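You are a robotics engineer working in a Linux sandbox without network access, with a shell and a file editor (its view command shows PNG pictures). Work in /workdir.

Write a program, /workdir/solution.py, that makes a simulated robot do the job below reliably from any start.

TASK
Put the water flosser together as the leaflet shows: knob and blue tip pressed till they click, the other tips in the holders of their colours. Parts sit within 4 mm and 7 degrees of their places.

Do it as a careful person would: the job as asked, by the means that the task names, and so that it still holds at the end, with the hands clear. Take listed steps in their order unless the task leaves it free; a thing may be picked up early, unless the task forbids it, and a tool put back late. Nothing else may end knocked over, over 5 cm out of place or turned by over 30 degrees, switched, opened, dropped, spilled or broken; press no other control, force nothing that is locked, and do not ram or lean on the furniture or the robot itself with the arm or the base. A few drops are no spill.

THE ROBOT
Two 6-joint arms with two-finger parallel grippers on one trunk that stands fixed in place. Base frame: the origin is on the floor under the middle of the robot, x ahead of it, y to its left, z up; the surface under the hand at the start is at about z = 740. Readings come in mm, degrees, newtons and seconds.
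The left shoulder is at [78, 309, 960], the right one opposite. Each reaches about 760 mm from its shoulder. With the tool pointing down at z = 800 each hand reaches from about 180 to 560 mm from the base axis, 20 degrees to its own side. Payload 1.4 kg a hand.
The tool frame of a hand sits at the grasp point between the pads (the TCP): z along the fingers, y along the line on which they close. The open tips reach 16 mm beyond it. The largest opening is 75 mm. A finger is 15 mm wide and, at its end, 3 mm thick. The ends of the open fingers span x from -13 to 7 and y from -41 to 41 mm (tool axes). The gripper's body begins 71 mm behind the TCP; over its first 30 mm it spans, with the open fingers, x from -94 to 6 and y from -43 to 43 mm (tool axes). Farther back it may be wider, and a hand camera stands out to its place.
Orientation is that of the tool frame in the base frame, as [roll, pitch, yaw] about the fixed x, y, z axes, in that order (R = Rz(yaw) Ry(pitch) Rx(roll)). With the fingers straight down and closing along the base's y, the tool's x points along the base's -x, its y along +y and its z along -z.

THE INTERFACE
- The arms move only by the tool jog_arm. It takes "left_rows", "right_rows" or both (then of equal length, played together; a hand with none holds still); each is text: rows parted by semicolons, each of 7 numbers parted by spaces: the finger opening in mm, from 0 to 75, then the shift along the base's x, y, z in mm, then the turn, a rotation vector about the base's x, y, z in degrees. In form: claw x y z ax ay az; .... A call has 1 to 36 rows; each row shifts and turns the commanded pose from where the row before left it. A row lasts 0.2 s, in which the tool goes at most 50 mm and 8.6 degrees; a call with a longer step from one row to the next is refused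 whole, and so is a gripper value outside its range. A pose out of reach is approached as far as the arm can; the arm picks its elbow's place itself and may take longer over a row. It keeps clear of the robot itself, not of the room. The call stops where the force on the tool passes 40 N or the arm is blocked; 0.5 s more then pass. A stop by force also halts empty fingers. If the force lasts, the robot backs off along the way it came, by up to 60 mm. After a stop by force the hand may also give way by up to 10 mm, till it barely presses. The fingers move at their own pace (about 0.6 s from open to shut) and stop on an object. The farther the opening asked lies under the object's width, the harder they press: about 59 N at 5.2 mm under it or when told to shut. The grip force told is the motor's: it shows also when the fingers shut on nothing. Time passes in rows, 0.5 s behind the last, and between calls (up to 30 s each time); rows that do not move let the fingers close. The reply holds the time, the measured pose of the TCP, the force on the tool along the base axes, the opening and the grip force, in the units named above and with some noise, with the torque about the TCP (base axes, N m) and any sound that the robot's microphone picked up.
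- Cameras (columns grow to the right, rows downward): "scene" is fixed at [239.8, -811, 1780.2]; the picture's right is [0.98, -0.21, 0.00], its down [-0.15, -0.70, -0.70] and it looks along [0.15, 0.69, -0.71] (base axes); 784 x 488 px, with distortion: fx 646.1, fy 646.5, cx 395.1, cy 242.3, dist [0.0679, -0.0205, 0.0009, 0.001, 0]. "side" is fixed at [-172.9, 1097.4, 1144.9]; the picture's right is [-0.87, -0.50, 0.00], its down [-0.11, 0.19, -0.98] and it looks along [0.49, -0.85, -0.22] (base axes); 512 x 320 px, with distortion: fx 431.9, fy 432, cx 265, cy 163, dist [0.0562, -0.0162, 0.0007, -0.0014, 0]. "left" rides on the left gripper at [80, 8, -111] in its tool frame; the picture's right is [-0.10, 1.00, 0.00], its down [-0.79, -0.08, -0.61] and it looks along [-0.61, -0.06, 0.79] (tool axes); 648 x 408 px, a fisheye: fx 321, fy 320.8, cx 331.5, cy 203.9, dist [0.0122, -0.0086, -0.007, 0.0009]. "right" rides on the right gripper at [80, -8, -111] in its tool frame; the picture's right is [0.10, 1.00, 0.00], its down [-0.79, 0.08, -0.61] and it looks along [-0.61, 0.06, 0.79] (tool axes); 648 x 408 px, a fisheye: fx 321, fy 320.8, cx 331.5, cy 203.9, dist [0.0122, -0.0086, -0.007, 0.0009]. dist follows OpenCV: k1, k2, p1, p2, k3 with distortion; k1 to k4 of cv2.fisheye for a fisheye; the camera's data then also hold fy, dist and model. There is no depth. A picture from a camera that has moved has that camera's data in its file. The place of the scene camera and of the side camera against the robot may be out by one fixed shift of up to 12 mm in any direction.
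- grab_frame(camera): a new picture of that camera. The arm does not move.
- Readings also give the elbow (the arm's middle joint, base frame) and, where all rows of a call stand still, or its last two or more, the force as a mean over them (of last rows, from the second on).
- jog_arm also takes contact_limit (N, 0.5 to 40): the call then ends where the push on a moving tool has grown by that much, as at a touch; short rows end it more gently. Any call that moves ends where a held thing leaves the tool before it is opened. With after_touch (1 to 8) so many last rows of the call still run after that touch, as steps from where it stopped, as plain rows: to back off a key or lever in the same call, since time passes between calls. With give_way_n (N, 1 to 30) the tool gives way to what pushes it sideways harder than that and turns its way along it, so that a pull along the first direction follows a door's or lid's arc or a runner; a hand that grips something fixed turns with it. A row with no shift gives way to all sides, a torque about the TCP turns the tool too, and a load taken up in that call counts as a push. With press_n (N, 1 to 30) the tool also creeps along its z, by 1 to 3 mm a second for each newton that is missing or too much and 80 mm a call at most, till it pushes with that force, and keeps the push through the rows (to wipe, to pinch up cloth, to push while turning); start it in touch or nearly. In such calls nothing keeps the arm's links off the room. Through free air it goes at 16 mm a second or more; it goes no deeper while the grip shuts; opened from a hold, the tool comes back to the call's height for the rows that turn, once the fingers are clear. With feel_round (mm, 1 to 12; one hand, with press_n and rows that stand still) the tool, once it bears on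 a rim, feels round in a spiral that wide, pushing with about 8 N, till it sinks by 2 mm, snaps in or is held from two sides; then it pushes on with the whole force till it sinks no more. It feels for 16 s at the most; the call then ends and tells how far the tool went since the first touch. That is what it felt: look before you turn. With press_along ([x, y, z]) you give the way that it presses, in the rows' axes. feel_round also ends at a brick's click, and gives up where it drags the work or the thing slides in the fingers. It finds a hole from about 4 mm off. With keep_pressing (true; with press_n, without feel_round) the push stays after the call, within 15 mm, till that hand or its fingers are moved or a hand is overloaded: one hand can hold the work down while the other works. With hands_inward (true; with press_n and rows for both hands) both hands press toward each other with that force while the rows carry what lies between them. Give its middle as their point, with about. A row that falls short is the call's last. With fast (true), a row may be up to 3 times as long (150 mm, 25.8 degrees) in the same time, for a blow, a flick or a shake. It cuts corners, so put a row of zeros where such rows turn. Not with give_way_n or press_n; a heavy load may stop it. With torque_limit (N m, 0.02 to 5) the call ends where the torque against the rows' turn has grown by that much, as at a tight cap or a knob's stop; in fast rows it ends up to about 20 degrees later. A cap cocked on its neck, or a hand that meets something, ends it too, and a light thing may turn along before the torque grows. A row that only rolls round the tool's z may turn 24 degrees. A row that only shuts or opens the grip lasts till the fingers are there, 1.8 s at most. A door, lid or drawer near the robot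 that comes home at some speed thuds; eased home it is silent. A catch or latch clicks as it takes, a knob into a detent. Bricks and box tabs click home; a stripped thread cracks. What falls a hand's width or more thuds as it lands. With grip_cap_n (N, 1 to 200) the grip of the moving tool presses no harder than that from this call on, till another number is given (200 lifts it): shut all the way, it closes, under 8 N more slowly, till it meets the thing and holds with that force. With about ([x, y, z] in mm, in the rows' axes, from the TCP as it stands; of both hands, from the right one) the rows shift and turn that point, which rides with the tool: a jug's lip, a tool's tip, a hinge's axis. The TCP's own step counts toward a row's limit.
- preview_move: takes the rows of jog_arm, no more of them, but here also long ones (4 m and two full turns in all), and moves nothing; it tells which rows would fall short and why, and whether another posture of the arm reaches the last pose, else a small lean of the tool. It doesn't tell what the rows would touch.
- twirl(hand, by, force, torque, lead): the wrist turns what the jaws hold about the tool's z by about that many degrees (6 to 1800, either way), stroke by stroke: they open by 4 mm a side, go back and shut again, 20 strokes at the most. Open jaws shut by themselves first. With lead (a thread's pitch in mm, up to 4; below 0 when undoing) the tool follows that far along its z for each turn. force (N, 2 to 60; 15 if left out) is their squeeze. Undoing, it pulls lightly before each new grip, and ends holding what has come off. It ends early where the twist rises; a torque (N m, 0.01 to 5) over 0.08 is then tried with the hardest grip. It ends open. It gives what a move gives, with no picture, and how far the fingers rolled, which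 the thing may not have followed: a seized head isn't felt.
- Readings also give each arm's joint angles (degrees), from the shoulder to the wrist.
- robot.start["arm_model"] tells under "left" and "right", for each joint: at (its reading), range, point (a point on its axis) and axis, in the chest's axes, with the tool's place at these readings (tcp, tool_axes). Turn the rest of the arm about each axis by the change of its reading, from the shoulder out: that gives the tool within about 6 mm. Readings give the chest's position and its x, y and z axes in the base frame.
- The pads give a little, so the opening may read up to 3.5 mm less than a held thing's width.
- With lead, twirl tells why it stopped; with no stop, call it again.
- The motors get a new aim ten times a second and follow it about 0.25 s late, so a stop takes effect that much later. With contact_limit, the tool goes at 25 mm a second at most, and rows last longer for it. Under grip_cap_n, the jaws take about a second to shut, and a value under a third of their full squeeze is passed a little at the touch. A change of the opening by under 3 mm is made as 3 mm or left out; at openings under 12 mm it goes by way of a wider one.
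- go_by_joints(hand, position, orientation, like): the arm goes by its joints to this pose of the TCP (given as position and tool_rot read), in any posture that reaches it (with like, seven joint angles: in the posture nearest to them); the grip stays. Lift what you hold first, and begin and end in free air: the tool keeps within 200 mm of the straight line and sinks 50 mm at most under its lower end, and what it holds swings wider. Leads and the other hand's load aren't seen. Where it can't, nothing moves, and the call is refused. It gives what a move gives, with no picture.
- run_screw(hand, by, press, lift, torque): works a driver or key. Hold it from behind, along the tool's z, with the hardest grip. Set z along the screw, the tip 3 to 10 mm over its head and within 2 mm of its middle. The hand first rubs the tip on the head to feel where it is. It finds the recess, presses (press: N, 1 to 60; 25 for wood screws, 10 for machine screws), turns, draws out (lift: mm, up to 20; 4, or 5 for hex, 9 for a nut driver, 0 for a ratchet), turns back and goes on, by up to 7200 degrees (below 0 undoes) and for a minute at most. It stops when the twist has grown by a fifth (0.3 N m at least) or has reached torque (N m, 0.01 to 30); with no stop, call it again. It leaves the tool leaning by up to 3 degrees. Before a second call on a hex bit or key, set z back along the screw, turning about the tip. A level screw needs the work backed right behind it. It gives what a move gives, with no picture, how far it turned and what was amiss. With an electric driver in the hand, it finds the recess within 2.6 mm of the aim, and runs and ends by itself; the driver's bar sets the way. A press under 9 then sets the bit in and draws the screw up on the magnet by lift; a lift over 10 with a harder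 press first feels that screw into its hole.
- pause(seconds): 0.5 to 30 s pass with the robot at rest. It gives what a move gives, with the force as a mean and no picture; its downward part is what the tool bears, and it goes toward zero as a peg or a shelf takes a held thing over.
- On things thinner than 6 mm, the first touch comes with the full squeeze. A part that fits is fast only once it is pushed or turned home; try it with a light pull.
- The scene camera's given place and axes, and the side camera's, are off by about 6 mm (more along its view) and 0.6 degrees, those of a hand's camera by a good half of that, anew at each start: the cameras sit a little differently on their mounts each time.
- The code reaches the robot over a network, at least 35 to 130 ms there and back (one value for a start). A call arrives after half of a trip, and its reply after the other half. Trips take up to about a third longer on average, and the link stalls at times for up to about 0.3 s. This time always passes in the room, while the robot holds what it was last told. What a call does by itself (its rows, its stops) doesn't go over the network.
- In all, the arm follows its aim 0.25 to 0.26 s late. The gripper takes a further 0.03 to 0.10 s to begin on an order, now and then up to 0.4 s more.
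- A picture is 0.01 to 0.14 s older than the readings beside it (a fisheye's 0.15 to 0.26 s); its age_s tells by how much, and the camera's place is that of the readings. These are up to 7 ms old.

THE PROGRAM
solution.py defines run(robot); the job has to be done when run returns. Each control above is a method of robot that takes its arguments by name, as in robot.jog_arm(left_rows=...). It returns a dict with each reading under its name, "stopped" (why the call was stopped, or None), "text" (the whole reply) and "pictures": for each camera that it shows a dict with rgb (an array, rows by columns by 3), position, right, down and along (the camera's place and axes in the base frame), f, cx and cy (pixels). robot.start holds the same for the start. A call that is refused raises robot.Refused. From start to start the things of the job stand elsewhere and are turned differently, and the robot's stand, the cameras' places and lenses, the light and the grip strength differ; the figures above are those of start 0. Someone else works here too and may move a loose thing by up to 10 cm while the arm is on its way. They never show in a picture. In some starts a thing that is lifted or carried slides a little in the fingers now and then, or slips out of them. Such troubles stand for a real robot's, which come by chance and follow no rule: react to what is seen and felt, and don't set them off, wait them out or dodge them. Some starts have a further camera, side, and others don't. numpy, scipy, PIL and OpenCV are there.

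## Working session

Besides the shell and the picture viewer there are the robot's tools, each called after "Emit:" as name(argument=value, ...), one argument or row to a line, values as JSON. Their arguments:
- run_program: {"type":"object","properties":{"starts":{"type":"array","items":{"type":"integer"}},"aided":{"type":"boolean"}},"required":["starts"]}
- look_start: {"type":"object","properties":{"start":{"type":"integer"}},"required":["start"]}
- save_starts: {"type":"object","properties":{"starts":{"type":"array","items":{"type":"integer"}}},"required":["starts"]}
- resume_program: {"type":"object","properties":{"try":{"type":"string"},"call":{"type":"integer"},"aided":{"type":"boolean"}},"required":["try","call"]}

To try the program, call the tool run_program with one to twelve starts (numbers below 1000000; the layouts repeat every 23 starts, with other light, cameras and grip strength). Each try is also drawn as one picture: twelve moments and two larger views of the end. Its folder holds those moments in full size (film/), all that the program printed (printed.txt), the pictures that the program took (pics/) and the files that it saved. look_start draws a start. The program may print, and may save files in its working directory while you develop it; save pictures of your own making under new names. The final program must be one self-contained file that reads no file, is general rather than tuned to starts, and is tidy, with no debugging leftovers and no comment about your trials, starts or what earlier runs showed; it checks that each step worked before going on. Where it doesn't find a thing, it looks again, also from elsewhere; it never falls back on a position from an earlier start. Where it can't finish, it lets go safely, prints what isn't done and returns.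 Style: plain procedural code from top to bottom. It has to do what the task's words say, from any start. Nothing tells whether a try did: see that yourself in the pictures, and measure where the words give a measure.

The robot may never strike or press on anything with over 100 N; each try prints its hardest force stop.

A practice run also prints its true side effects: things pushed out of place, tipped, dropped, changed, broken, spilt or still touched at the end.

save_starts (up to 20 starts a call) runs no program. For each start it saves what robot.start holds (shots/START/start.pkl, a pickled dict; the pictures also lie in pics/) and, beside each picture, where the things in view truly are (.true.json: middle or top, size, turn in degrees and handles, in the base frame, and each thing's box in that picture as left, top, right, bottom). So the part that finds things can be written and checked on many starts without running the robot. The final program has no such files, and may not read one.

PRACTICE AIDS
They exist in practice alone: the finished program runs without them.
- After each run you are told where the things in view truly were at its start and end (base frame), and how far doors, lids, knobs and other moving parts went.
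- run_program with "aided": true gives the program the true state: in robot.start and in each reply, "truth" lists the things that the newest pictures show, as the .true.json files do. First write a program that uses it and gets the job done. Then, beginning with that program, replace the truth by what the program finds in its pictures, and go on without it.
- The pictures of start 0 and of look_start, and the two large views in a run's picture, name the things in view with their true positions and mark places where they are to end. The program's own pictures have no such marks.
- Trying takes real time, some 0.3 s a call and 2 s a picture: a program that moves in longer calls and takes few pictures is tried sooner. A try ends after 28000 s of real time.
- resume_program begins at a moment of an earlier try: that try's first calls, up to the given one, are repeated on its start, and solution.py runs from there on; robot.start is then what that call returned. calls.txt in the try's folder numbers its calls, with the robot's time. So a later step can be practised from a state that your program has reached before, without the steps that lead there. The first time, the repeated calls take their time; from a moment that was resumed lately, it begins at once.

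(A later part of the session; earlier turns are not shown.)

```bash
cd /workdir && cat src/a_core.py src/c_plan.py
```

```text
"""Put the water flosser together.

The places of the parts and the errors of arms and cameras are held in one Kalman filter, which is fed
by fitting the parts' outlines to pictures. Grips and paths are searched against a collision model.
Lengths are in mm, angles in degrees, poses are 4 x 4 frames.
"""
import collections
import copy
import itertools
import re

import cv2
import numpy as np
from scipy.spatial.transform import Rotation

RAD = np.pi / 180
TABLE = 740.0
HANDS = ('left', 'right')
TIPS = ('blue', 'green', 'yellow', 'pink')


# ---------------------------------------------------------------- frames

def shift(x=0.0, y=0.0, z=0.0):
    p = np.stack(np.broadcast_arrays(x, y, z), -1)
    T = np.tile(np.eye(4), p.shape[:-1] + (1, 1))
    T[..., :3, 3] = p
    return T


def turn(axis, angle):
    a = np.asarray(angle) * RAD
    i, j = ((1, 2), (2, 0), (0, 1))['xyz'.index(axis)]
    T = np.tile(np.eye(4), a.shape + (1, 1))
    T[..., i, i] = T[..., j, j] = np.cos(a)
    T[..., j, i], T[..., i, j] = np.sin(a), -np.sin(a)
    return T


def frame(position, axes):
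    T = shift(*position)
    T[:3, :3] = Rotation.from_matrix(axes).as_matrix()
    return T


def inv(T):
    return np.linalg.inv(T)


def apply(T, points):
    return points @ np.swapaxes(T[..., :3, :3], -1, -2) + (T[..., None, :3, 3] if T.ndim > 2 else T[:3, 3])


def nudge(twist):
    return frame(twist[:3], Rotation.from_rotvec(twist[3:], degrees=True).as_matrix())


def twist_of(T):
    return np.r_[T[:3, 3], Rotation.from_matrix(T[:3, :3]).as_rotvec(degrees=True)]


def adjoint(T):
    """Carries a small twist in the axes of T over to the axes in which T is given."""
    A = np.zeros((6, 6))
    A[:3, :3] = A[3:, 3:] = T[:3, :3]
    A[:3, 3:] = np.cross(T[:3, 3], T[:3, :3].T).T * RAD
    return A


def length(v):
    return np.linalg.norm(v, axis=-1)


def ramp(x, low, high):
    return np.clip((x - low) / (high - low), 0, 1)


def lean_of(T):
    return np.arccos(np.clip(T[2, 2], -1, 1)) / RAD


def yaw_of(T):
    return np.arctan2(T[1, 0], T[0, 0]) / RAD


def flat(T):
    """The pose set level on the table."""
    return shift(T[0, 3], T[1, 3], TABLE) @ turn('z', yaw_of(T))


def wrap(angle):
    return (angle + 180) % 360 - 180


# ---------------------------------------------------------------- arms

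FOOT = {'left': shift(60, 300, 960), 'right': shift(60, -300, 960)}
SIDE = {'left': 1, 'right': -1}
UPPER_ARM, FOREARM, WRIST = 264.0, 252.2, 74.0
CHAIN = (('z', shift()), ('y', shift(20)), ('y', shift(z=UPPER_ARM)), ('y', shift(z=FOREARM)),
         ('x', shift(z=WRIST)), ('z', shift()))
TOOL = shift(44, 0, 166.3)
JOINT_LOW = np.array([-80, -45, 16, -68, -75, -110])
JOINT_HIGH = np.array([80, 105, 152, 96, 75, 110])
STIFFNESS = np.array([75, 75, 75, 27, 27, 27])      # N m per radian


def links(foot, q):
    """The frames of the six joints and of the tool."""
    out = [foot]
    for i, (axis, offset) in enumerate(CHAIN):
        out.append(out[-1] @ offset @ turn(axis, q[..., i]))
    return out[1:] + [out[-1] @ TOOL]


def joints_for(foot, tool):
    """Inverse kinematics; nan where the pose is out of reach."""
    W = inv(foot) @ tool @ inv(TOOL)
    x, y, z = W[..., 0, 3], W[..., 1, 3], W[..., 2, 3]
    swing = np.arctan2(y, x) / RAD
    M = turn('z', -swing) @ W
    pitch = np.arctan2(M[..., 0, 2], M[..., 2, 2]) % (2 * np.pi)
    side = np.arcsin(np.clip(-M[..., 1, 2], -1, 1))
    roll = np.arctan2(M[..., 1, 0], M[..., 1, 1])
    u, v = np.hypot(x, y) - 20 - WRIST * np.sin(pitch), z - WRIST * np.cos(pitch)
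    with np.errstate(invalid='ignore'):
        elbow = np.arccos((u * u + v * v - UPPER_ARM ** 2 - FOREARM ** 2) / (2 * UPPER_ARM * FOREARM))
    shoulder = np.arctan2(u, v) - np.arctan2(FOREARM * np.sin(elbow), UPPER_ARM + FOREARM * np.cos(elbow))
    return np.stack([swing * RAD, shoulder, elbow, pitch - shoulder - elbow, side, roll], -1) / RAD


def joint_twists(frames):
    """Twist in the base frame for one degree of each joint, as columns."""
    return np.array([adjoint(T)[:, 3 + 'xyz'.index(axis)] for T, (axis, _) in zip(frames, CHAIN)]).T


def weight_moments(q):
    """Shape of the weight's moment on each joint."""
    upper, fore, wrist = np.sin(np.cumsum(q[..., 1:4], -1) * RAD).T
    side = np.sin(q[..., 4] * RAD) * np.cos(q[..., 1:4].sum(-1) * RAD).T
    return np.array([0 * side, .58 * upper + .33 * fore + .13 * wrist, .33 * fore + .13 * wrist,
                     .13 * wrist, -.06 * side, 0 * side]).T


# ---------------------------------------------------------------- things

def disc(colour, z0, z1, radius, bore=0.0, x=0.0, y=0.0, blur=0.0):
    return dict(colour=colour, middle=np.array([x, y, (z0 + z1) / 2]),
                half=np.array([radius, radius, (z1 - z0) / 2]), round=True, bore=bore, blur=blur)


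def brick(colour, z0, z1, wide, deep, fillet=0.01, x=0.0, y=0.0):
    return dict(colour=colour, middle=np.array([x, y, (z0 + z1) / 2]),
                half=np.array([wide, deep, z1 - z0]) / 2, round=False, fillet=fillet, blur=0.0)


HOLDERS = {'green': (0, -38), 'yellow': (-36, -38), 'pink': (-72, -38)}
SEAT, CUP, SHAFT = (52, 22), (-52, 22), (55, -38)
LEAFLET_LEAN = turn('x', -30.5)

# Solids of each thing in its own frame. Those without a colour only take up room.
SOLIDS = {
    'base': [*[disc(colour, 44, 59.1, 8.3, 0, *xy) for colour, xy in HOLDERS.items()],
             brick('white', 0, 44, 190, 125, 8), disc('teal', 44, 56, 33.4, 29.8, *SEAT),
             disc('teal', 44, 68, 19.9, 15.8, *CUP), disc('steel', 44, 53.3, 2.9, 0, *SHAFT)],
    'block': [brick('wood', 0, 20, 190, 50)],
    'leaflet': [brick('white', 0, 297, 420, 2), brick(None, 0, 260, 420, 120, y=60)],
    'tank': [disc('teal', 2, 104.6, 28, blur=.9), disc('steel', 3.2, 4.4, 6), disc(None, 0, 105, 29)],
    'wand': [disc('teal', 105.4, 119, 11.8), disc('white', 0, 103, 15), disc('steel', 29.6, 31.6, 15.2)],
    'lid': [disc('teal', 11.4, 24.5, 7.6), disc('white', 8.6, 10.6, 28.8), disc('white', .8, 9, 25.3)],
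    'knob': [disc('teal', .3, 15.3, 13.1, blur=.25)],
    **{tip: [disc(tip, 14.4, 30, 7.1), disc(tip, 30, 75, 2.25), disc(tip, 0, 14, 3.5), disc(None, 75, 83, 4),
             *[disc(None, 83, 91, 3, y=y) for y in (-8, -3, 3, 8)]] for tip in TIPS},
}
THINGS = tuple(SOLIDS)

ORDER = ('knob', 'tank', 'lid', 'wand', 'blue', 'green', 'yellow', 'pink')
CLICKING = ('knob', 'blue')
# What each part goes onto, its frame there, and how far above that it first meets the rim.
PLACES = {'knob': ('base', shift(*SHAFT, 44), 9.3), 'tank': ('base', shift(*SEAT, 44), 12),
          'lid': ('tank', shift(z=97), 8), 'wand': ('base', shift(*CUP, 44), 24),
          'blue': ('wand', shift(z=105), 14),
          **{tip: ('base', shift(*xy, 45), 14) for tip, xy in HOLDERS.items()}}


# ---------------------------------------------------------------- the filter

NODES = THINGS + ('scene', 'left foot', 'right foot', 'left camera', 'right camera')
ARM_TERMS = tuple(f'{hand} {term}' for hand in HANDS for term in ('offset', 'sag', 'wobble'))
SLOT = {name: slice(6 * i, 6 * i + 6) for i, name in enumerate(NODES + ARM_TERMS)}
WOBBLE = np.array([.15, .15, .15, .25, .25, .25])

cov = np.zeros((6 * len(SLOT), 6 * len(SLOT)))
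parent = {}     # node -> the node that carries it, None for the room
rest = {}       # node -> its frame in that of its parent
error = {term: np.zeros(6) for term in ARM_TERMS}
read = {}       # hand -> joint angles as read
opening = {}    # hand -> width between the fingers
grasp = {}      # hand -> width at which it took what it holds
missing = set()     # things that weren't where they should have shown
dropped = set()     # parts that have slipped out or been set down, and may have tumbled
FILTER = (cov, parent, rest, error, missing)


def restore(saved):
    saved = copy.deepcopy(saved)
    cov[:] = saved[0]
    for live, old in zip(FILTER[1:], saved[1:]):
        live.clear()
        live.update(old)


def bend(hand, q):
    """True joint angles less those read."""
    return error[hand + ' offset'] + error[hand + ' wobble'] + error[hand + ' sag'] * weight_moments(q)


def true_links(hand, q=None):
    q = read[hand] if q is None else q
    return links(rest[hand + ' foot'], q + bend(hand, q))


def joints_to(hand, tool):
    """The readings at which the tool truly has this pose."""
    q = joints_for(rest[hand + ' foot'], tool)
    return q - bend(hand, q)


def pose(node):
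    if node is None:
        return np.eye(4)
    return true_links(node)[-1] if node in HANDS else pose(parent[node]) @ rest[node]


def known(*left_out):
    return {name: pose(name) for name in THINGS if name in rest and name not in left_out}


def rides(node, carrier):
    return node == carrier or node in rest and rides(parent[node], carrier)


def held_by(hand):
    return next((name for name in THINGS if name in rest and parent[name] == hand), None)


def place_of(name):
    return pose(PLACES[name][0]) @ PLACES[name][1]


def height_of(name):
    return (inv(place_of(name)) @ pose(name))[2, 3]


def upright_in_place(name):
    """The part's frame in its carrier, were it home as it is turned now."""
    return PLACES[name][1] @ turn('z', yaw_of(inv(place_of(name)) @ pose(name)))


def fallen(T):
    return lean_of(T) > 20


def entered(name):
    """Whether the part has gone in past the rim of its place."""
    if name not in PLACES or PLACES[name][0] not in rest:
        return False
    T = inv(place_of(name)) @ pose(name)
    over = length(T[:2, 3]) < (6 if name == 'knob' else 10 if name in HOLDERS else 14)
    return over and -9 < T[2, 3] < PLACES[name][2] - 3.5 and lean_of(T) < 15


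def sensitivity(node):
    """Twist of the node in the base frame for a unit of each state."""
    if node is None:
        return np.zeros((6, len(cov)))
    if node in HANDS:
        J, twists = sensitivity(node + ' foot'), joint_twists(true_links(node))
        J[:, SLOT[node + ' offset']] = J[:, SLOT[node + ' wobble']] = twists
        J[:, SLOT[node + ' sag']] = twists * weight_moments(read[node])
        return J
    J = sensitivity(parent[node])
    J[:, SLOT[node]] = adjoint(pose(node))
    return J


def relative(node, other):
    """Twist of the node against the other, in the node's own axes, for a unit of each state."""
    return adjoint(inv(pose(node))) @ (sensitivity(node) - sensitivity(other))


def absorb(H, prior, twist, posterior):
    """Takes in that the twist H x, of the prior covariance, was found to have this mean and covariance."""
    gain = cov @ H.T @ np.linalg.inv(prior)
    step = gain @ twist
    cov[:] -= gain @ (prior - posterior) @ gain.T
    cov[:] = (cov + cov.T) / 2
    for node in rest:
        rest[node] = rest[node] @ nudge(step[SLOT[node]])
    for term in error:
        error[term] += step[SLOT[term]]


def loosen(node, sigma, axes=None):
    """Adds doubt about the node's pose, along and about the given axes (else the room's, at the node)."""
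    T = pose(node)
    A = adjoint(inv(T) @ (shift(*T[:3, 3]) if axes is None else axes)) * sigma
    cov[SLOT[node], SLOT[node]] += A @ A.T


def forget(node):
    cov[SLOT[node], :] = cov[:, SLOT[node]] = 0
    rest.pop(node, None)


def settle(node, carrier, local, sigma):
    """Starts the node afresh at this frame of its carrier."""
    forget(node)
    parent[node], rest[node] = carrier, local
    loosen(node, sigma)


def hand_over(node, carrier):
    """From now on the node rides with another carrier."""
    H, slot = relative(node, carrier), SLOT[node]
    rest[node], parent[node] = inv(pose(carrier)) @ pose(node), carrier
    cov[slot, :] = H @ cov
    cov[:, slot] = cov @ H.T


def reframe(node, T):
    """Takes T, given in the node's frame, as its frame from now on."""
    A, slot = adjoint(inv(T)), SLOT[node]
    rest[node] = rest[node] @ T
    cov[slot, :] = A @ cov[slot, :]
    cov[:, slot] = cov[:, slot] @ A.T


def note_joints(hand, q):
    """Takes new joint readings; the arm's unexplained error wanders as it moves."""
    travel = np.abs(q - read.get(hand, q))
    keep = np.exp(-travel.max() / 40) * np.where(travel > .08, .97, 1)
    slot = SLOT[hand + ' wobble']
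    error[hand + ' wobble'] *= keep
    cov[slot, :] *= keep[:, None]
    cov[:, slot] *= keep
    cov[slot, slot] += np.diag(WOBBLE ** 2 * (1 - keep ** 2))
    read[hand] = q


def tool_as_read(reply, hand):
    axes = Rotation.from_euler('xyz', reply[hand + '_tool_rot'], degrees=True).as_matrix()
    return frame(reply[hand + '_position'], axes)


def camera_as_read(picture):
    return frame(picture['position'], np.array([picture['right'], picture['down'], picture['along']]).T)


def doubt_arm(hand):
    """Adds as much doubt about the arm's errors as there is before any picture."""
    for term, sigma in (('offset', [.7, .9, .9, 2.3, 2, 2.3]), ('sag', [0, .7, 1, 2.5, 2, 0]), ('wobble', WOBBLE)):
        slot = SLOT[f'{hand} {term}']
        cov[slot, slot] += np.diag(np.square(sigma))


def start_filter(start):
    settle('scene', None, camera_as_read(start['pictures']['scene']), [8, 8, 8, .6, .6, .6])
    for hand in HANDS:
        tool = tool_as_read(start, hand)
        doubt_arm(hand)
        note_joints(hand, joints_for(FOOT[hand], tool))
        opening[hand] = start[hand + '_grip_width']
        settle(hand + ' foot', None, FOOT[hand], [6, 6, 6, .7, .7, .7])
        settle(hand + ' camera', hand, inv(tool) @ camera_as_read(start['pictures'][hand]), [3, 3, 5, .4, .4, .4])


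# ---------------------------------------------------------------- the robot's body, as balls

def ball_grid(xs, ys, zs, radius):
    return np.array([[x, y, z, radius] for x in xs for y in ys for z in zs], float)


def finger_balls():
    """One finger, its pad at y = 0."""
    balls = []
    for z in (14.3, 10.5, 6, 0, -7, -16, -27, -39, -51):
        radius = np.interp(z, [-50, 14.3], [14, 1.7])
        far = np.interp(z, [-47, -38, -22, 0, 16], [-94, -60, -40, -20, -7]) + radius
        balls += [[x, radius, z, radius] for x in np.linspace(6 - radius, far, int((6 - far) / (radius + 3)) + 1)]
    return np.array(balls)


FINGER = finger_balls()
PALM = np.vstack([ball_grid(np.linspace(-83, -5, 6), np.linspace(-32, 32, 5), [-70], 12.5),
                  ball_grid([-44], [0], [-105, -130, -155, -180], 32), ball_grid([-44], [0], [-205, -240], 42),
                  ball_grid([-83], [0], [-95], 16), ball_grid([0, 20, 40, 60], [0], [-122], 12),
                  ball_grid([88], [-6, 6], [-120], 22)])
ARM_BALLS = {1: ball_grid([0], [0], np.linspace(0, UPPER_ARM, 6), 50),
             2: ball_grid([-20], [0], np.linspace(0, FOREARM, 7), 48),
             3: ball_grid([-45, -80], [0], [WRIST], 40)}


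def hand_balls(width):
    finger = FINGER + [0, width / 2, 0, 0]
    return np.vstack([finger, finger * [1, -1, 1, 1], PALM])


def placed(T, balls):
    centres = apply(T, balls[:, :3])
    return np.concatenate([centres, np.broadcast_to(balls[:, 3:], centres.shape[:-1] + (1,))], -1)


def body_balls(frames, width):
    return np.concatenate([placed(frames[-1], hand_balls(width))]
< truncated lines 416-435 >
... the robot's slab and to each of these things."""
    out = [(balls[..., 2] - balls[..., 3]).min(-1) - TABLE,
           (distance_to(SLAB, balls[..., :3]) - balls[..., 3]).min(-1)]
    for name, T in frames.items():
        local = apply(inv(T), balls[..., :3])
        low = np.min([solid['middle'] - solid['half'] for solid in SOLIDS[name]], 0)
        high = np.max([solid['middle'] + solid['half'] for solid in SOLIDS[name]], 0)
        near = np.maximum(low - local, local - high).max(-1) < FAR + balls[..., 3]
        gap = np.full(near.shape, FAR)
        gap[near] = np.min([distance_to(solid, local[near]) for solid in SOLIDS[name]], 0) - balls[near][:, 3]
        out.append(gap.min(-1))
    return np.minimum(np.stack(out, -1), FAR)


def part_balls(name):
    """Balls that cover a round part."""
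    balls = []
    for solid in SOLIDS[name]:
        radius, half = solid['half'][0], solid['half'][2]
        size = max(min(radius, half, 12), 3)
        heights = solid['middle'][2] + np.linspace(-1, 1, int(2 * half / size) + 1) * max(half - size, 0)
        for a in np.arange(0, 6.28, .785) if radius > size + 1 else [0]:
            ring = max(radius - size, 0)
            x, y = solid['middle'][:2] + ring * np.array([np.cos(a), np.sin(a)])
            balls.append(ball_grid([x], [y], heights, size))
    return np.vstack(balls)


def other_than(hand):
    return HANDS[1 - HANDS.index(hand)]


def strain(q):
    """Cost of a posture: infinite beyond the joints' limits, high near them."""
    spare = np.minimum(q - JOINT_LOW, JOINT_HIGH - q)
    cost = 3 * (ramp(spare, 22, 0) ** 2).sum(-1) + (q[..., 4] / 45) ** 2 + .4 * (q[..., 5] / 90) ** 2
    return np.where((spare > 0).all(-1), cost, np.inf)


def path_room(hand, path, width):
    """Least distance from everything at each posture, for the arm and what it holds."""
    frames, load = true_links(hand, path), held_by(hand)
    balls = body_balls(frames, width)
    if load:
        balls = np.concatenate([balls, placed(frames[-1] @ rest[load], part_balls(load))], -2)
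    other = body_balls(true_links(other_than(hand)), opening[other_than(hand)])[2 * len(FINGER)::2]
    apart = length(balls[:, ::2, None, :3] - other[:, :3]) - balls[:, ::2, None, 3] - other[:, 3] - 30
    others = {name: T for name, T in known().items() if not rides(name, hand)}
    return np.minimum(gaps(balls, others).min(-1), apart.min((1, 2)))


def route(hand, goal, width):
    """Waypoints in joint space that keep well clear, or as clear as the two ends allow; None if there are none."""
    detours = [np.zeros(6)] + [size * np.array(way) for size in (7, 15, 26, 40)
                               for way in ((0, -1, 0, .6, 0, 0), (0, -1.3, .8, .4, 0, 0))]
    first, last = (np.clip(q + detours, np.minimum(JOINT_LOW, q), np.maximum(JOINT_HIGH, q))
                   for q in (read[hand], goal))
    best, least = None, np.inf
    for i, j in sorted(itertools.product(range(len(detours)), repeat=2), key=sum):
        corners = [read[hand], first[i], last[j], goal]
        path = np.vstack([np.linspace(a, b, int(np.abs((b - a) * [1, 1, 1, .6, .5, .3]).max() / 2) + 2)
                          for a, b in zip(corners, corners[1:])])
        room = path_room(hand, path, width)
        gone = np.r_[0, np.cumsum(length(np.diff(true_links(hand, path)[-1][:, :3, 3], axis=0)))]
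        wanted = np.minimum(30, np.minimum(room[0] + .25 * gone, room[-1] + .25 * (gone[-1] - gone)) - 2)
        lack = (wanted - room).max()
        if lack < least and room[-1] > 0 and room.min() > min(8, room[0] - 2, room[-1] - 2):
            best, least = corners[1:], lack
        if least <= 0:
            break
    return best


# ---------------------------------------------------------------- grips

# Where the fingers may take each part: the height of their lowest corner, the width there, the squeeze, a cost.
HOLDS = {'knob': [(4, 26, 200, 0)], 'lid': [(14, 15, 200, 0)], 'base': [(50, 40, 200, 0)],
         'tank': [(55, 58, 25, 0), (75, 58, 25, .5)],
         'wand': [(62, 30, 200, 0), (82, 30, 200, .5), (20, 30, 200, 8), (92, 30, 200, 8)],
         **{tip: [(18, 14, 200, 0), (42, 4.5, 200, 1.5)] for tip in TIPS}}
TILTS = (-15, 0, 10, 20, 30, 40, 50, 60, 70, 90)
FALLEN_TILTS = (-150, -140, -125, -110, -90, -70, -55, -40, 10, 25, 40, 50, 60, 70, 80, 90, 110, 125, 140, 150)
SPINS = np.arange(0, 360, 12)
BACK = 70.0
tried = []      # hands and tool poses that haven't yet put the present part in its place


def grip_frame(height, tilt):
    """The tool in a part's frame, leaning by tilt, with the part's axis well inside the pads."""
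    across, up = 13 * np.cos(tilt * RAD), 13 * np.sin(tilt * RAD)      # between the corners of the finger's end
    corner = 5.5 - max(0, across) if tilt > -20 else -5.5 - min(0, across)
    return shift(corner, 0, height - min(0, up)) @ turn('y', 180 - tilt) @ shift(-6, 0, -16)


def open_width(width):
    return min(75, width + 15)


def rate(hand, tools, width, frames, rise):
    """Cost of each tool pose for taking or leaving a part: there, backed off along the fingers, and risen."""
    cost = np.zeros(len(tools))
    for T in (T for user, T in tried if user == hand):
        cost += 2.5 * ramp(length(tools[:, :3, 3] - T[:3, 3]) + length(tools[:, :3, 2] - T[:3, 2]) / RAD, 40, 12)
    moves = [(shift(), shift(), 1), (shift(), shift(z=-BACK / 3), .3), (shift(), shift(z=-BACK), .3),
             (shift(z=rise), shift(), .3)]
    postures = [joints_to(hand, before @ tools @ after) for before, after, _ in moves]
    for q, (_, _, weight) in zip(postures, moves):
        cost += weight * strain(q)
    for q, (_, _, weight) in zip(postures, moves):
        fit_for_it = np.isfinite(cost)
        if fit_for_it.any():
            gap = gaps(body_balls(true_links(hand, q[fit_for_it]), width), frames)
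            cost[fit_for_it] += np.where(gap.min(-1) > 1, weight * 3 * (ramp(gap, 14, 1) ** 2).sum(-1), np.inf)
    return cost


def grips_of(name, tilts=TILTS):
    """Tool frames in the part's frame, by kind of grip and by spin about its axis, and a cost for each kind."""
    kinds = list(itertools.product(HOLDS[name], tilts))
    grips = np.array([turn('z', SPINS) @ grip_frame(hold[0], tilt) for hold, tilt in kinds])
    return grips, np.array([hold[3] + min(((tilt - 22) / 28) ** 2, 6) for hold, tilt in kinds])


def grip_costs(hand, name, tools, frames):
    return np.concatenate([rate(hand, group.reshape(-1, 4, 4), open_width(hold[1]), frames, 40) for hold, group
                           in zip(HOLDS[name], np.split(tools, len(HOLDS[name])))]).reshape(tools.shape[:2])


def ways_to_leave(name, goal):
    """Turns and slight leans that the held part may have at the goal, and what each costs."""
    hand, tool = parent[name], inv(rest[name])
    leans = np.array([nudge(np.r_[0, 0, 0, angle * tool[:3, 1]]) for angle in (0, -5, 5)])
    attitudes = (turn('z', np.arange(0, 360, 6)) @ leans[:, None]).reshape(-1, 4, 4)
    others = {other: T for other, T in known().items() if not rides(other, name)}
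    costs = rate(hand, goal @ attitudes @ tool, open_width(grasp[hand] + 1), others, 40)
    return attitudes, costs + np.repeat([0, 4, 4], 60)


def softness(hand, tools):
    """Cost of the arm's give under a downward push at each tool pose."""
    joints = links(FOOT[hand], joints_for(FOOT[hand], tools))
    give = sum(length((tools - joints[i])[..., :2, 3]) ** 2 / STIFFNESS[i] / 1000 for i in (1, 2, 3))
    return 1.2 * np.fmax(0, give - 4.3)


def plan_transfer(name, start, goal, frames):
    """The cheapest hand and grip with which the part can be taken at the start and left at the goal."""
    tilts = FALLEN_TILTS if fallen(start) or fallen(goal) else TILTS
    grips, liking = grips_of(name, tilts)
    others = {other: T for other, T in frames.items() if not rides(other, name)}
    best = dict(cost=np.inf)
    for hand in HANDS:
        taking = grip_costs(hand, name, start @ grips, {**frames, name: start})
        if np.isfinite(taking).any():
            leaving = grip_costs(hand, name, goal @ grips, others) + (name in CLICKING) * softness(hand, goal @ grips)
            costs = taking.min(1) + leaving.min(1) + liking
            kind = costs.argmin()
            if costs[kind] < best['cost']:
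                best = dict(cost=costs[kind], hand=hand, grip=grips[kind, taking[kind].argmin()],
                            hold=HOLDS[name][kind // len(tilts)])
    return best


# ---------------------------------------------------------------- where the base should stand

FLOOR_PLAN = np.mgrid[300:701:20, -300:401:20, -180:180:10].astype(float)     # x, y and yaw of the base
BASE_RIM = np.vstack([ball_grid(np.linspace(-84, 84, 9), [-52, 52], [14], 12),
                      ball_grid([-84, 84], np.linspace(-31, 31, 4), [14], 12)])
front = []      # the least x at which a thing was found standing, up to which the table is sure to reach


def standing_at(spots):
    return shift(spots[..., 0], spots[..., 1], TABLE) @ turn('z', spots[..., 2])


def frames_with(base):
    """The frames of all things, were the base moved there with what it carries."""
    return {name: base @ inv(pose('base')) @ T if rides(name, 'base') else T for name, T in known().items()}


def elbow_room(spots):
    """How far the base would be from the other things at each spot."""
    others = {name: T for name, T in known().items() if not rides(name, 'base')}
    return gaps(placed(standing_at(spots), BASE_RIM), others)[..., 1:].min(-1)


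def outlook(base, names):
    """Cost of putting these parts on one after another, were the base standing there."""
    frames, total = frames_with(base), 0
    for name in names:
        goal = frames[PLACES[name][0]] @ PLACES[name][1]
        cost = min(plan_transfer(name, frames[name], goal, frames)['cost'], 20)
        total += cost + 2 * max(0, cost - 5.5)
        frames[name] = goal
    return total


def spot_of(T):
    return np.array([T[0, 3], T[1, 3], yaw_of(T)])


def apart(spots, spot):
    """How far the base's ends go from one spot to the other."""
    return np.hypot(length(spots[..., :2] - spot[:2]), 2 * wrap(spots[..., 2] - spot[2]))


def base_ways(count):
    """Clear ways over the table to a few spots at which the base is near and turns its holders to the robot."""
    spots, here = np.moveaxis(FLOOR_PLAN, 0, -1), spot_of(pose('base'))
    x, y, yaw = FLOOR_PLAN
    room = np.array([elbow_room(row) for row in spots])
    toll = np.where((room > 14) & (x > min(front[0] + 30, here[0] - 10)), 1 + 4 * ramp(room, 40, 14), np.inf)
    toll[[0, -1]] = toll[:, [0, -1]] = np.inf
    cost = np.where(apart(spots, here) < 30, toll + apart(spots, here) / 20, np.inf)
    steps = list(itertools.product((-1, 1), range(3)))
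    for _ in range(80):
        cost = np.minimum(cost, toll + np.min([np.roll(cost, way, axis) for way, axis in steps], 0))
    merit = ((x - 460) / 50) ** 2 + ((y - 60) / 70) ** 2 + (wrap(yaw + 85) / 35) ** 2
    merit += 2 * ramp(room, 60, 20) + cost / 25
    ways = []
    while len(ways) < count and np.isfinite(merit.min()):
        cells = [np.unravel_index(merit.argmin(), merit.shape)]
        merit[apart(spots, spots[cells[0]]) < 70] = np.inf
        while apart(spots[cells[-1]], here) >= 30:
            around = [tuple((cells[-1] + way * np.eye(3, dtype=int)[axis]) % cost.shape) for way, axis in steps]
            cells.append(min(around, key=lambda cell: cost[cell]))
        ways.append(np.array([spots[cell] for cell in cells[::-1]]))
    return ways


def plan_stroke(way):
    """A hand and a grip on the cup with which the base can be drawn straight to a spot far along the way."""
    here, (grips, liking) = spot_of(pose('base')), grips_of('base')
    grips = shift(*CUP) @ grips
    for spot in way[::-2]:
        move = np.r_[spot[:2] - here[:2], wrap(spot[2] - here[2])]
        spots = here + np.linspace(0, 1, 17)[:, None] * move
        room = elbow_room(spots)
        if apart(spot, here) > 25 and abs(move[2]) < 125 and room.min() > min(18, room[0] - 2, room[-1] - 2):
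            path = standing_at(spots)
            costs = np.array([np.max([grip_costs(hand, 'base', T @ grips, frames_with(T)) for T in path[::4]], 0)
                              for hand in HANDS]) + liking[:, None]
            hand, kind, angle = np.unravel_index(costs.argmin(), costs.shape)
            if costs.min() < 9:
                return dict(cost=costs.min(), hand=HANDS[hand], grip=grips[kind, angle], hold=HOLDS['base'][0],
                            path=path)
    return None


def plan_drag(names):
    """The next stroke towards a spot at which these parts go on much more easily; None without need or way."""
    now = outlook(pose('base'), names)
    if now > 3.7 * len(names) + 2:
        ways = base_ways(4)
        costs = [outlook(standing_at(way[-1]), names) for way in ways]
        for i in np.argsort(costs):
            stroke = plan_stroke(ways[i]) if costs[i] < now - 4 else None
            if stroke:
                return stroke
    return None


# ---------------------------------------------------------------- a place on the table

def free_spots(name, count):
    """Frames on the table, well apart, that have room round them and are easy to reach."""
    spots = np.mgrid[front[0]:front[0] + 241:30, -300:301:30, 0:1].reshape(3, -1).T
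    others = {other: T for other, T in known().items() if not rides(other, name)}
    room = gaps(placed(standing_at(spots), ball_grid([0], [0], [20], 60)), others)[:, 1:].min(-1)
    merit, out = length(spots - [440, pose(name)[1, 3] / 3, 0]) + 8 * (FAR - room), []
    for _ in range(count):
        spot = spots[merit.argmin()]
        merit[length(spots - spot) < 70] = np.inf
        out.append(standing_at(spot))
    return out


def plan_relay(name):
    """A transfer of the part, held or not, to a free spot on the table from which it can go on to its place.

    A part that is upside down can't be turned a full quarter; it is left to tip over the rest of the way."""
    middle, short = shift(*middle_of(name)), 15 * (lean_of(pose(name)) > 135)
    stances = [] if name in TIPS else [shift()]
    if name in TIPS or name != 'lid' and fallen(pose(name)):
        stances += list(turn('z', np.arange(0, 360, 45)) @ SEARCHES[name][0][1][0] @ inv(middle))
    best = dict(cost=np.inf, total=np.inf)
    for spot, stance in itertools.product(free_spots(name, 8 if len(stances) == 1 else 3), stances):
        goal = shift(z=short / 10) @ spot @ stance @ middle @ turn('y', short) @ inv(middle)
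        if parent[name] in HANDS:
            plan = dict(cost=ways_to_leave(name, goal)[1].min())
        else:
            plan = plan_transfer(name, pose(name), goal, known())
        if plan['cost'] < best['total']:
            total = plan['cost'] + min(40, plan_transfer(name, spot @ stance, place_of(name), known())['cost'])
            best = dict(plan, total=total, goal=goal) if total < best['total'] else best
    return best
```

```bash
cd /workdir && cat src/d_move.py && diff -r src_v6 src
```

```text
# ---------------------------------------------------------------- moving

WEIGHTS = {'tank': 1.2, 'wand': 1.5, 'lid': .3}     # N
PARKED = np.array([15, 0, 95, 75, 0, 0])
FINE = [1, 3, 4]    # the joints that make small corrections: shoulder, wrist pitch and wrist side
aim = {}        # hand -> joint angles as commanded
claw = {}       # hand -> opening as commanded
droop = {}      # hand -> command less reading, in the middle of each joint's friction
rub = {}        # hand -> degrees by which each joint trails its command when it bears no weight
kick = {}       # hand -> how far beyond its friction a pulse must go to start each fine joint, downward and upward
astray = set()  # hands whose command is in doubt after a stop
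taken = []      # the things in the order in which they were gripped
clicked = set()     # parts that were heard to click into their places


def start_arms():
    for hand in HANDS:
        aim[hand], claw[hand], droop[hand] = read[hand], 75, np.zeros(6)
        rub[hand] = np.array([.45, .4, .45, .95, .75, .7])
        kick[hand] = np.array([[1.2, .5, .5]] * 2)


def note(reply):
    for hand in HANDS:
        note_joints(hand, joints_for(FOOT[hand], tool_as_read(reply, hand)))
        opening[hand] = reply[hand + '_grip_width']
    for sound in re.findall('click|snap|pop', reply['text'].partition('heard:')[2]):
        if taken and taken[-1] in CLICKING:
            (clicked.discard if sound == 'pop' else clicked.add)(taken[-1])
    return reply


def rates(hand, point, q=None):
    """How a point that rides with the tool moves for one degree of each joint."""
    return (adjoint(shift(*-point)) @ joint_twists(true_links(hand, q)))[:3]


def lead(hand, point, force, q=None):
    """By how much the joints must be led for the point to press with the force."""
    return force @ rates(hand, point, q) / 1000 / RAD ** 2 / STIFFNESS


def at_ease(hand, q):
    """The command that holds the arm and its load at this posture, in the middle of the joints' friction."""
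    weight = np.array([0, 0, WEIGHTS.get(held_by(hand), 0)])
    return q + droop[hand] + lead(hand, true_links(hand, q)[-1][:3, 3], weight, q)


def friction(hand, q):
    return rub[hand] + 1.75 * np.abs(weight_moments(q))


def spaced(corners, pace):
    """Postures along the corners, the tool going at most pace mm from one to the next."""
    out = []
    for a, b in zip(corners, corners[1:]):
        tools = links(np.eye(4), np.linspace(a, b, 9))[-1]
        steps = np.array([twist_of(T) for T in inv(tools[:-1]) @ tools[1:]])
        size = 8 * max(length(steps[:, :3]).max(), 5.5 * length(steps[:, 3:]).max())
        out += list(np.linspace(a, b, int(size / pace) + 2)[1:])
    return out


def check_hold(hand):
    name = held_by(hand)
    if name and opening[hand] < .6 * grasp[hand]:
        settle(name, None, flat(pose(name)), [30, 30, .3, .2, .2, 6])
        missing.add(name)
        dropped.add(name)
        raise RuntimeError(f'the {name} slipped out of the {hand} hand')


def send(robot, hand, commands, **options):
    """Commands these joint angles in turn and lets the arm come to rest. Tells whether it ran to the end."""
    commands = spaced([aim[hand], *commands, commands[-1]], 44)
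    for first in range(0, len(commands), 36):
        batch = [aim[hand], *commands[first:first + 36]]
        tools = links(FOOT[hand], np.array(batch))[-1]
        turns = Rotation.from_matrix((tools[1:] @ inv(tools[:-1]))[:, :3, :3]).as_rotvec(degrees=True)
        rows = np.c_[np.full(len(turns), claw[hand]), np.diff(tools[:, :3, 3], axis=0), turns]
        text = '; '.join(' '.join(f'{value:.3f}' for value in row) for row in rows)
        reply = note(robot.jog_arm(**{hand + '_rows': text}, **options))
        stopped = reply['stopped'] or 'out of reach' in reply['text']
        aim[hand] = read[hand] if stopped else batch[-1]
        if stopped:
            astray.add(hand)
        check_hold(hand)
        if stopped:
            return False
    return True


def leading(hand, corners, pace):
    """Commands that take the joints along the corners, each led by its friction, and the way each last went."""
    at, way, commands = read[hand], np.zeros(6), []
    postures = [at, *spaced([at, *corners], pace)]
    for q in postures[1:-2] + spaced(postures[-3:], min(pace, 12)):
        moving = np.abs(q - at) > .1
        way = np.where(moving, np.sign(q - at), way)
        if not commands:
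            commands.append(at_ease(hand, at) + way * friction(hand, at))
        at = np.where(moving, q, at)
        commands.append(at_ease(hand, at) + way * friction(hand, at))
    return commands, way


def drive(robot, hand, corners, pace):
    """Takes the joints along the corners through free air, and learns their friction from where they stop."""
    before = np.vstack([read[hand], *corners])
    commands, way = leading(hand, corners, pace)
    if not send(robot, hand, commands):
        raise RuntimeError(f'the {hand} arm was stopped on its way')
    q = read[hand]
    slid = (way * (q - before)).max(0) > .4
    surprise = slid * np.clip(aim[hand] - at_ease(hand, q) - way * friction(hand, q), -1.2, 1.2)
    droop[hand] = np.clip(droop[hand] + .3 * surprise, -1.2, 1.2)
    rub[hand] = np.clip(rub[hand] + .2 * way * surprise, 0, 2)


def line_to(hand, tool):
    """Postures that take the tool straight to this pose."""
    here = pose(hand)
    twist = twist_of(inv(here) @ tool)
    count = int(max(length(twist[:3]), 4 * length(twist[3:])) / 20) + 1
    corners = joints_to(hand, np.array([here @ nudge(twist * (i + 1) / count) for i in range(count)]))
    if not ((corners > JOINT_LOW - 4) & (corners < JOINT_HIGH + 4)).all():
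        raise RuntimeError(f'the {hand} hand was sent out of reach')
    return list(corners)


def steer(robot, hand, tool, pace=12):
    drive(robot, hand, line_to(hand, tool), pace)


def home_in(robot, hand, point, goal, across, along):
    """Brings a point that rides with the tool to the goal, to within so much across and along the shoulder's way.

    Joints that are led slowly stick and then jump, so the last millimetres are made by short pulses."""
    local, steered, first = apply(inv(pose(hand)), point), 0, length(goal - point)
    for _ in range(12):
        point = apply(pose(hand), local)
        J = rates(hand, point)[:, FINE]
        need, sizes = np.linalg.solve(J, goal - point), length(J.T)
        sideways = length(np.cross(J.T, J[:, 0])) / sizes[0]
        off = np.abs(need) * np.r_[sizes[0], sideways[1:]] > [along, .7 * across, .7 * across]
        if not off.any() or length(goal - point) > first + 5:
            break
        if np.abs(need).max() > 1.3 and steered < 3:
            steered += 1
            steer(robot, hand, shift(*(goal - point)) @ pose(hand), 8)
            continue
        need, way, before = np.clip(need, -1.3, 1.3) * off, (need > 0).astype(int), read[hand]
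        pulse = np.sign(need) * (friction(hand, before)[FINE] + kick[hand][way, [0, 1, 2]]) + 1.2 * need
        middle, axes = at_ease(hand, before), np.eye(6)[FINE]
        send(robot, hand, [middle, middle + pulse @ axes, middle + .7 * need @ axes])
        short = np.sign(need) * (need - (read[hand] - before)[FINE])
        kick[hand][way, [0, 1, 2]] += np.clip(np.where(short > .6 * np.abs(need), short + .1, short), -.5, .35) * off
        kick[hand] = np.clip(kick[hand], -.3, 2.2)


def set_claw(robot, hand, width, squeeze=200):
    claw[hand] = width
    send(robot, hand, [at_ease(hand, read[hand])] * 5, grip_cap_n=squeeze)


def ease(robot, hand):
    """Takes the push out of the arm."""
    send(robot, hand, spaced([aim[hand], at_ease(hand, read[hand])], 15))


def take_bearings(robot, hand):
    """Gives the arm a command that is known again, after a stop."""
    tool = links(FOOT[hand], read[hand])[-1]
    angles = Rotation.from_matrix(tool[:3, :3]).as_euler('xyz', degrees=True)
    aim[hand] = read[hand]
    note(robot.go_by_joints(hand=hand, position=tool[:3, 3].tolist(), orientation=angles.tolist()))
    astray.discard(hand)


def park(robot, hand):
    """Draws the arm back to its own side, clear of everything."""
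    goals = PARKED * [SIDE[hand], 1, 1, 1, 1, 1] + np.outer(range(4), [6 * SIDE[hand], -10, 0, 5, 0, 0])
    goal = goals[np.argmax(np.minimum(path_room(hand, goals, opening[hand]), 50))]
    corners = route(hand, goal, opening[hand]) if np.abs(goal - read[hand]).max() > 5 else None
    if corners is not None:
        drive(robot, hand, corners, 36)


def travel(robot, hand, tools, width=None, room=0):
    """Parks the other arm and goes by a clear way to the first pose with so much room. Tells whether there was one."""
    park(robot, other_than(hand))
    span = max(opening[hand], width or 0)
    for goal in joints_to(hand, np.reshape(tools, (-1, 4, 4))):
        if np.isfinite(goal).all() and path_room(hand, goal[None], span)[0] > room:
            corners = route(hand, goal, span)
            if corners is not None:
                claw[hand] = claw[hand] if width is None else width
                drive(robot, hand, corners, 30)
                return True
    return False
diff -r src_v6/a_core.py src/a_core.py
200a201
> dropped = set()     # parts that have slipped out or been set down, and may have tumbled
diff -r src_v6/b_vision.py src/b_vision.py
483c483
<     if located and (name in missing or fallen(pose(name))):
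---
>     if located and (name in missing | dropped or fallen(pose(name))):
diff -r src_v6/c_plan.py src/c_plan.py
96c96,97
<          'tank': [(55, 58, 25, 0), (75, 58, 25, .5)], 'wand': [(62, 30, 200, 0), (82, 30, 200, .5)],
---
>          'tank': [(55, 58, 25, 0), (75, 58, 25, .5)],
>          'wand': [(62, 30, 200, 0), (82, 30, 200, .5), (20, 30, 200, 8), (92, 30, 200, 8)],
diff -r src_v6/d_move.py src/d_move.py
16d15
< dropped = set()     # parts that have slipped out or been set down, and may have tumbled
142c141
<     local, steered = apply(inv(pose(hand)), point), 0
---
>     local, steered, first = apply(inv(pose(hand)), point), 0, length(goal - point)
149c148
<         if not off.any():
---
>         if not off.any() or length(goal - point) > first + 5:
diff -r src_v6/e_task.py src/e_task.py
47c47,48
<         if parent.get(name) is None and (lacking([name]) or views[0]['seen'][name] < 0):
---
>         share = views[0]['seen'].get(name, 0)
>         if parent.get(name) is None and (lacking([name]) or share < 0 or name in dropped and 0 < share < .6):
114,115c115,117
<     """Brings the open fingers round the part, by sight."""
<     hand, before = plan['hand'], pose(name)
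---
>     """Brings the open fingers round the part, by sight. Only a part that is hard to see may go unseen on the way."""
>     hand, before, wary = plan['hand'], pose(name), counts['unseen', name] < 2
>     slack = 2 if name == 'base' or name in WEIGHTS and fallen(before) else 1
125,126d126
<         if not seen and not distance:
<             missing.add(name)
129c129,131
<         seen |= look(robot, hand)['seen'][name] > 0
---
>         if look(robot, hand)['seen'][name] <= 0 and distance and (wary or not seen):
>             counts['unseen', name] += 1
>             missing.add(name)
132c134,136
<         if off[1] < (2 if name == 'base' else .8) and off.max() < (3 if name == 'base' else 2):
---
>         if off.max() > 15:
>             raise RuntimeError(f'the {hand} hand did not get to the {name}')
>         if off[1] < .8 * slack and off.max() < 2 * slack:
238c242
<     hand, rim = parent[name], PLACES[name][2]
---
>     hand, rim, before = parent[name], PLACES[name][2], pose('base')
242a247,251
>     def watch(camera):
>         if look(robot, camera)['seen']['base'] < 0 and camera == hand:
>             look_about(robot, hand)
>         check_still('base', before)
> 
248c257
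<         look(robot, hand if height > 7 else 'scene')
---
>         watch(hand if height > 7 else 'scene')
250c259
<         look(robot, hand)
---
>         watch(hand)
```

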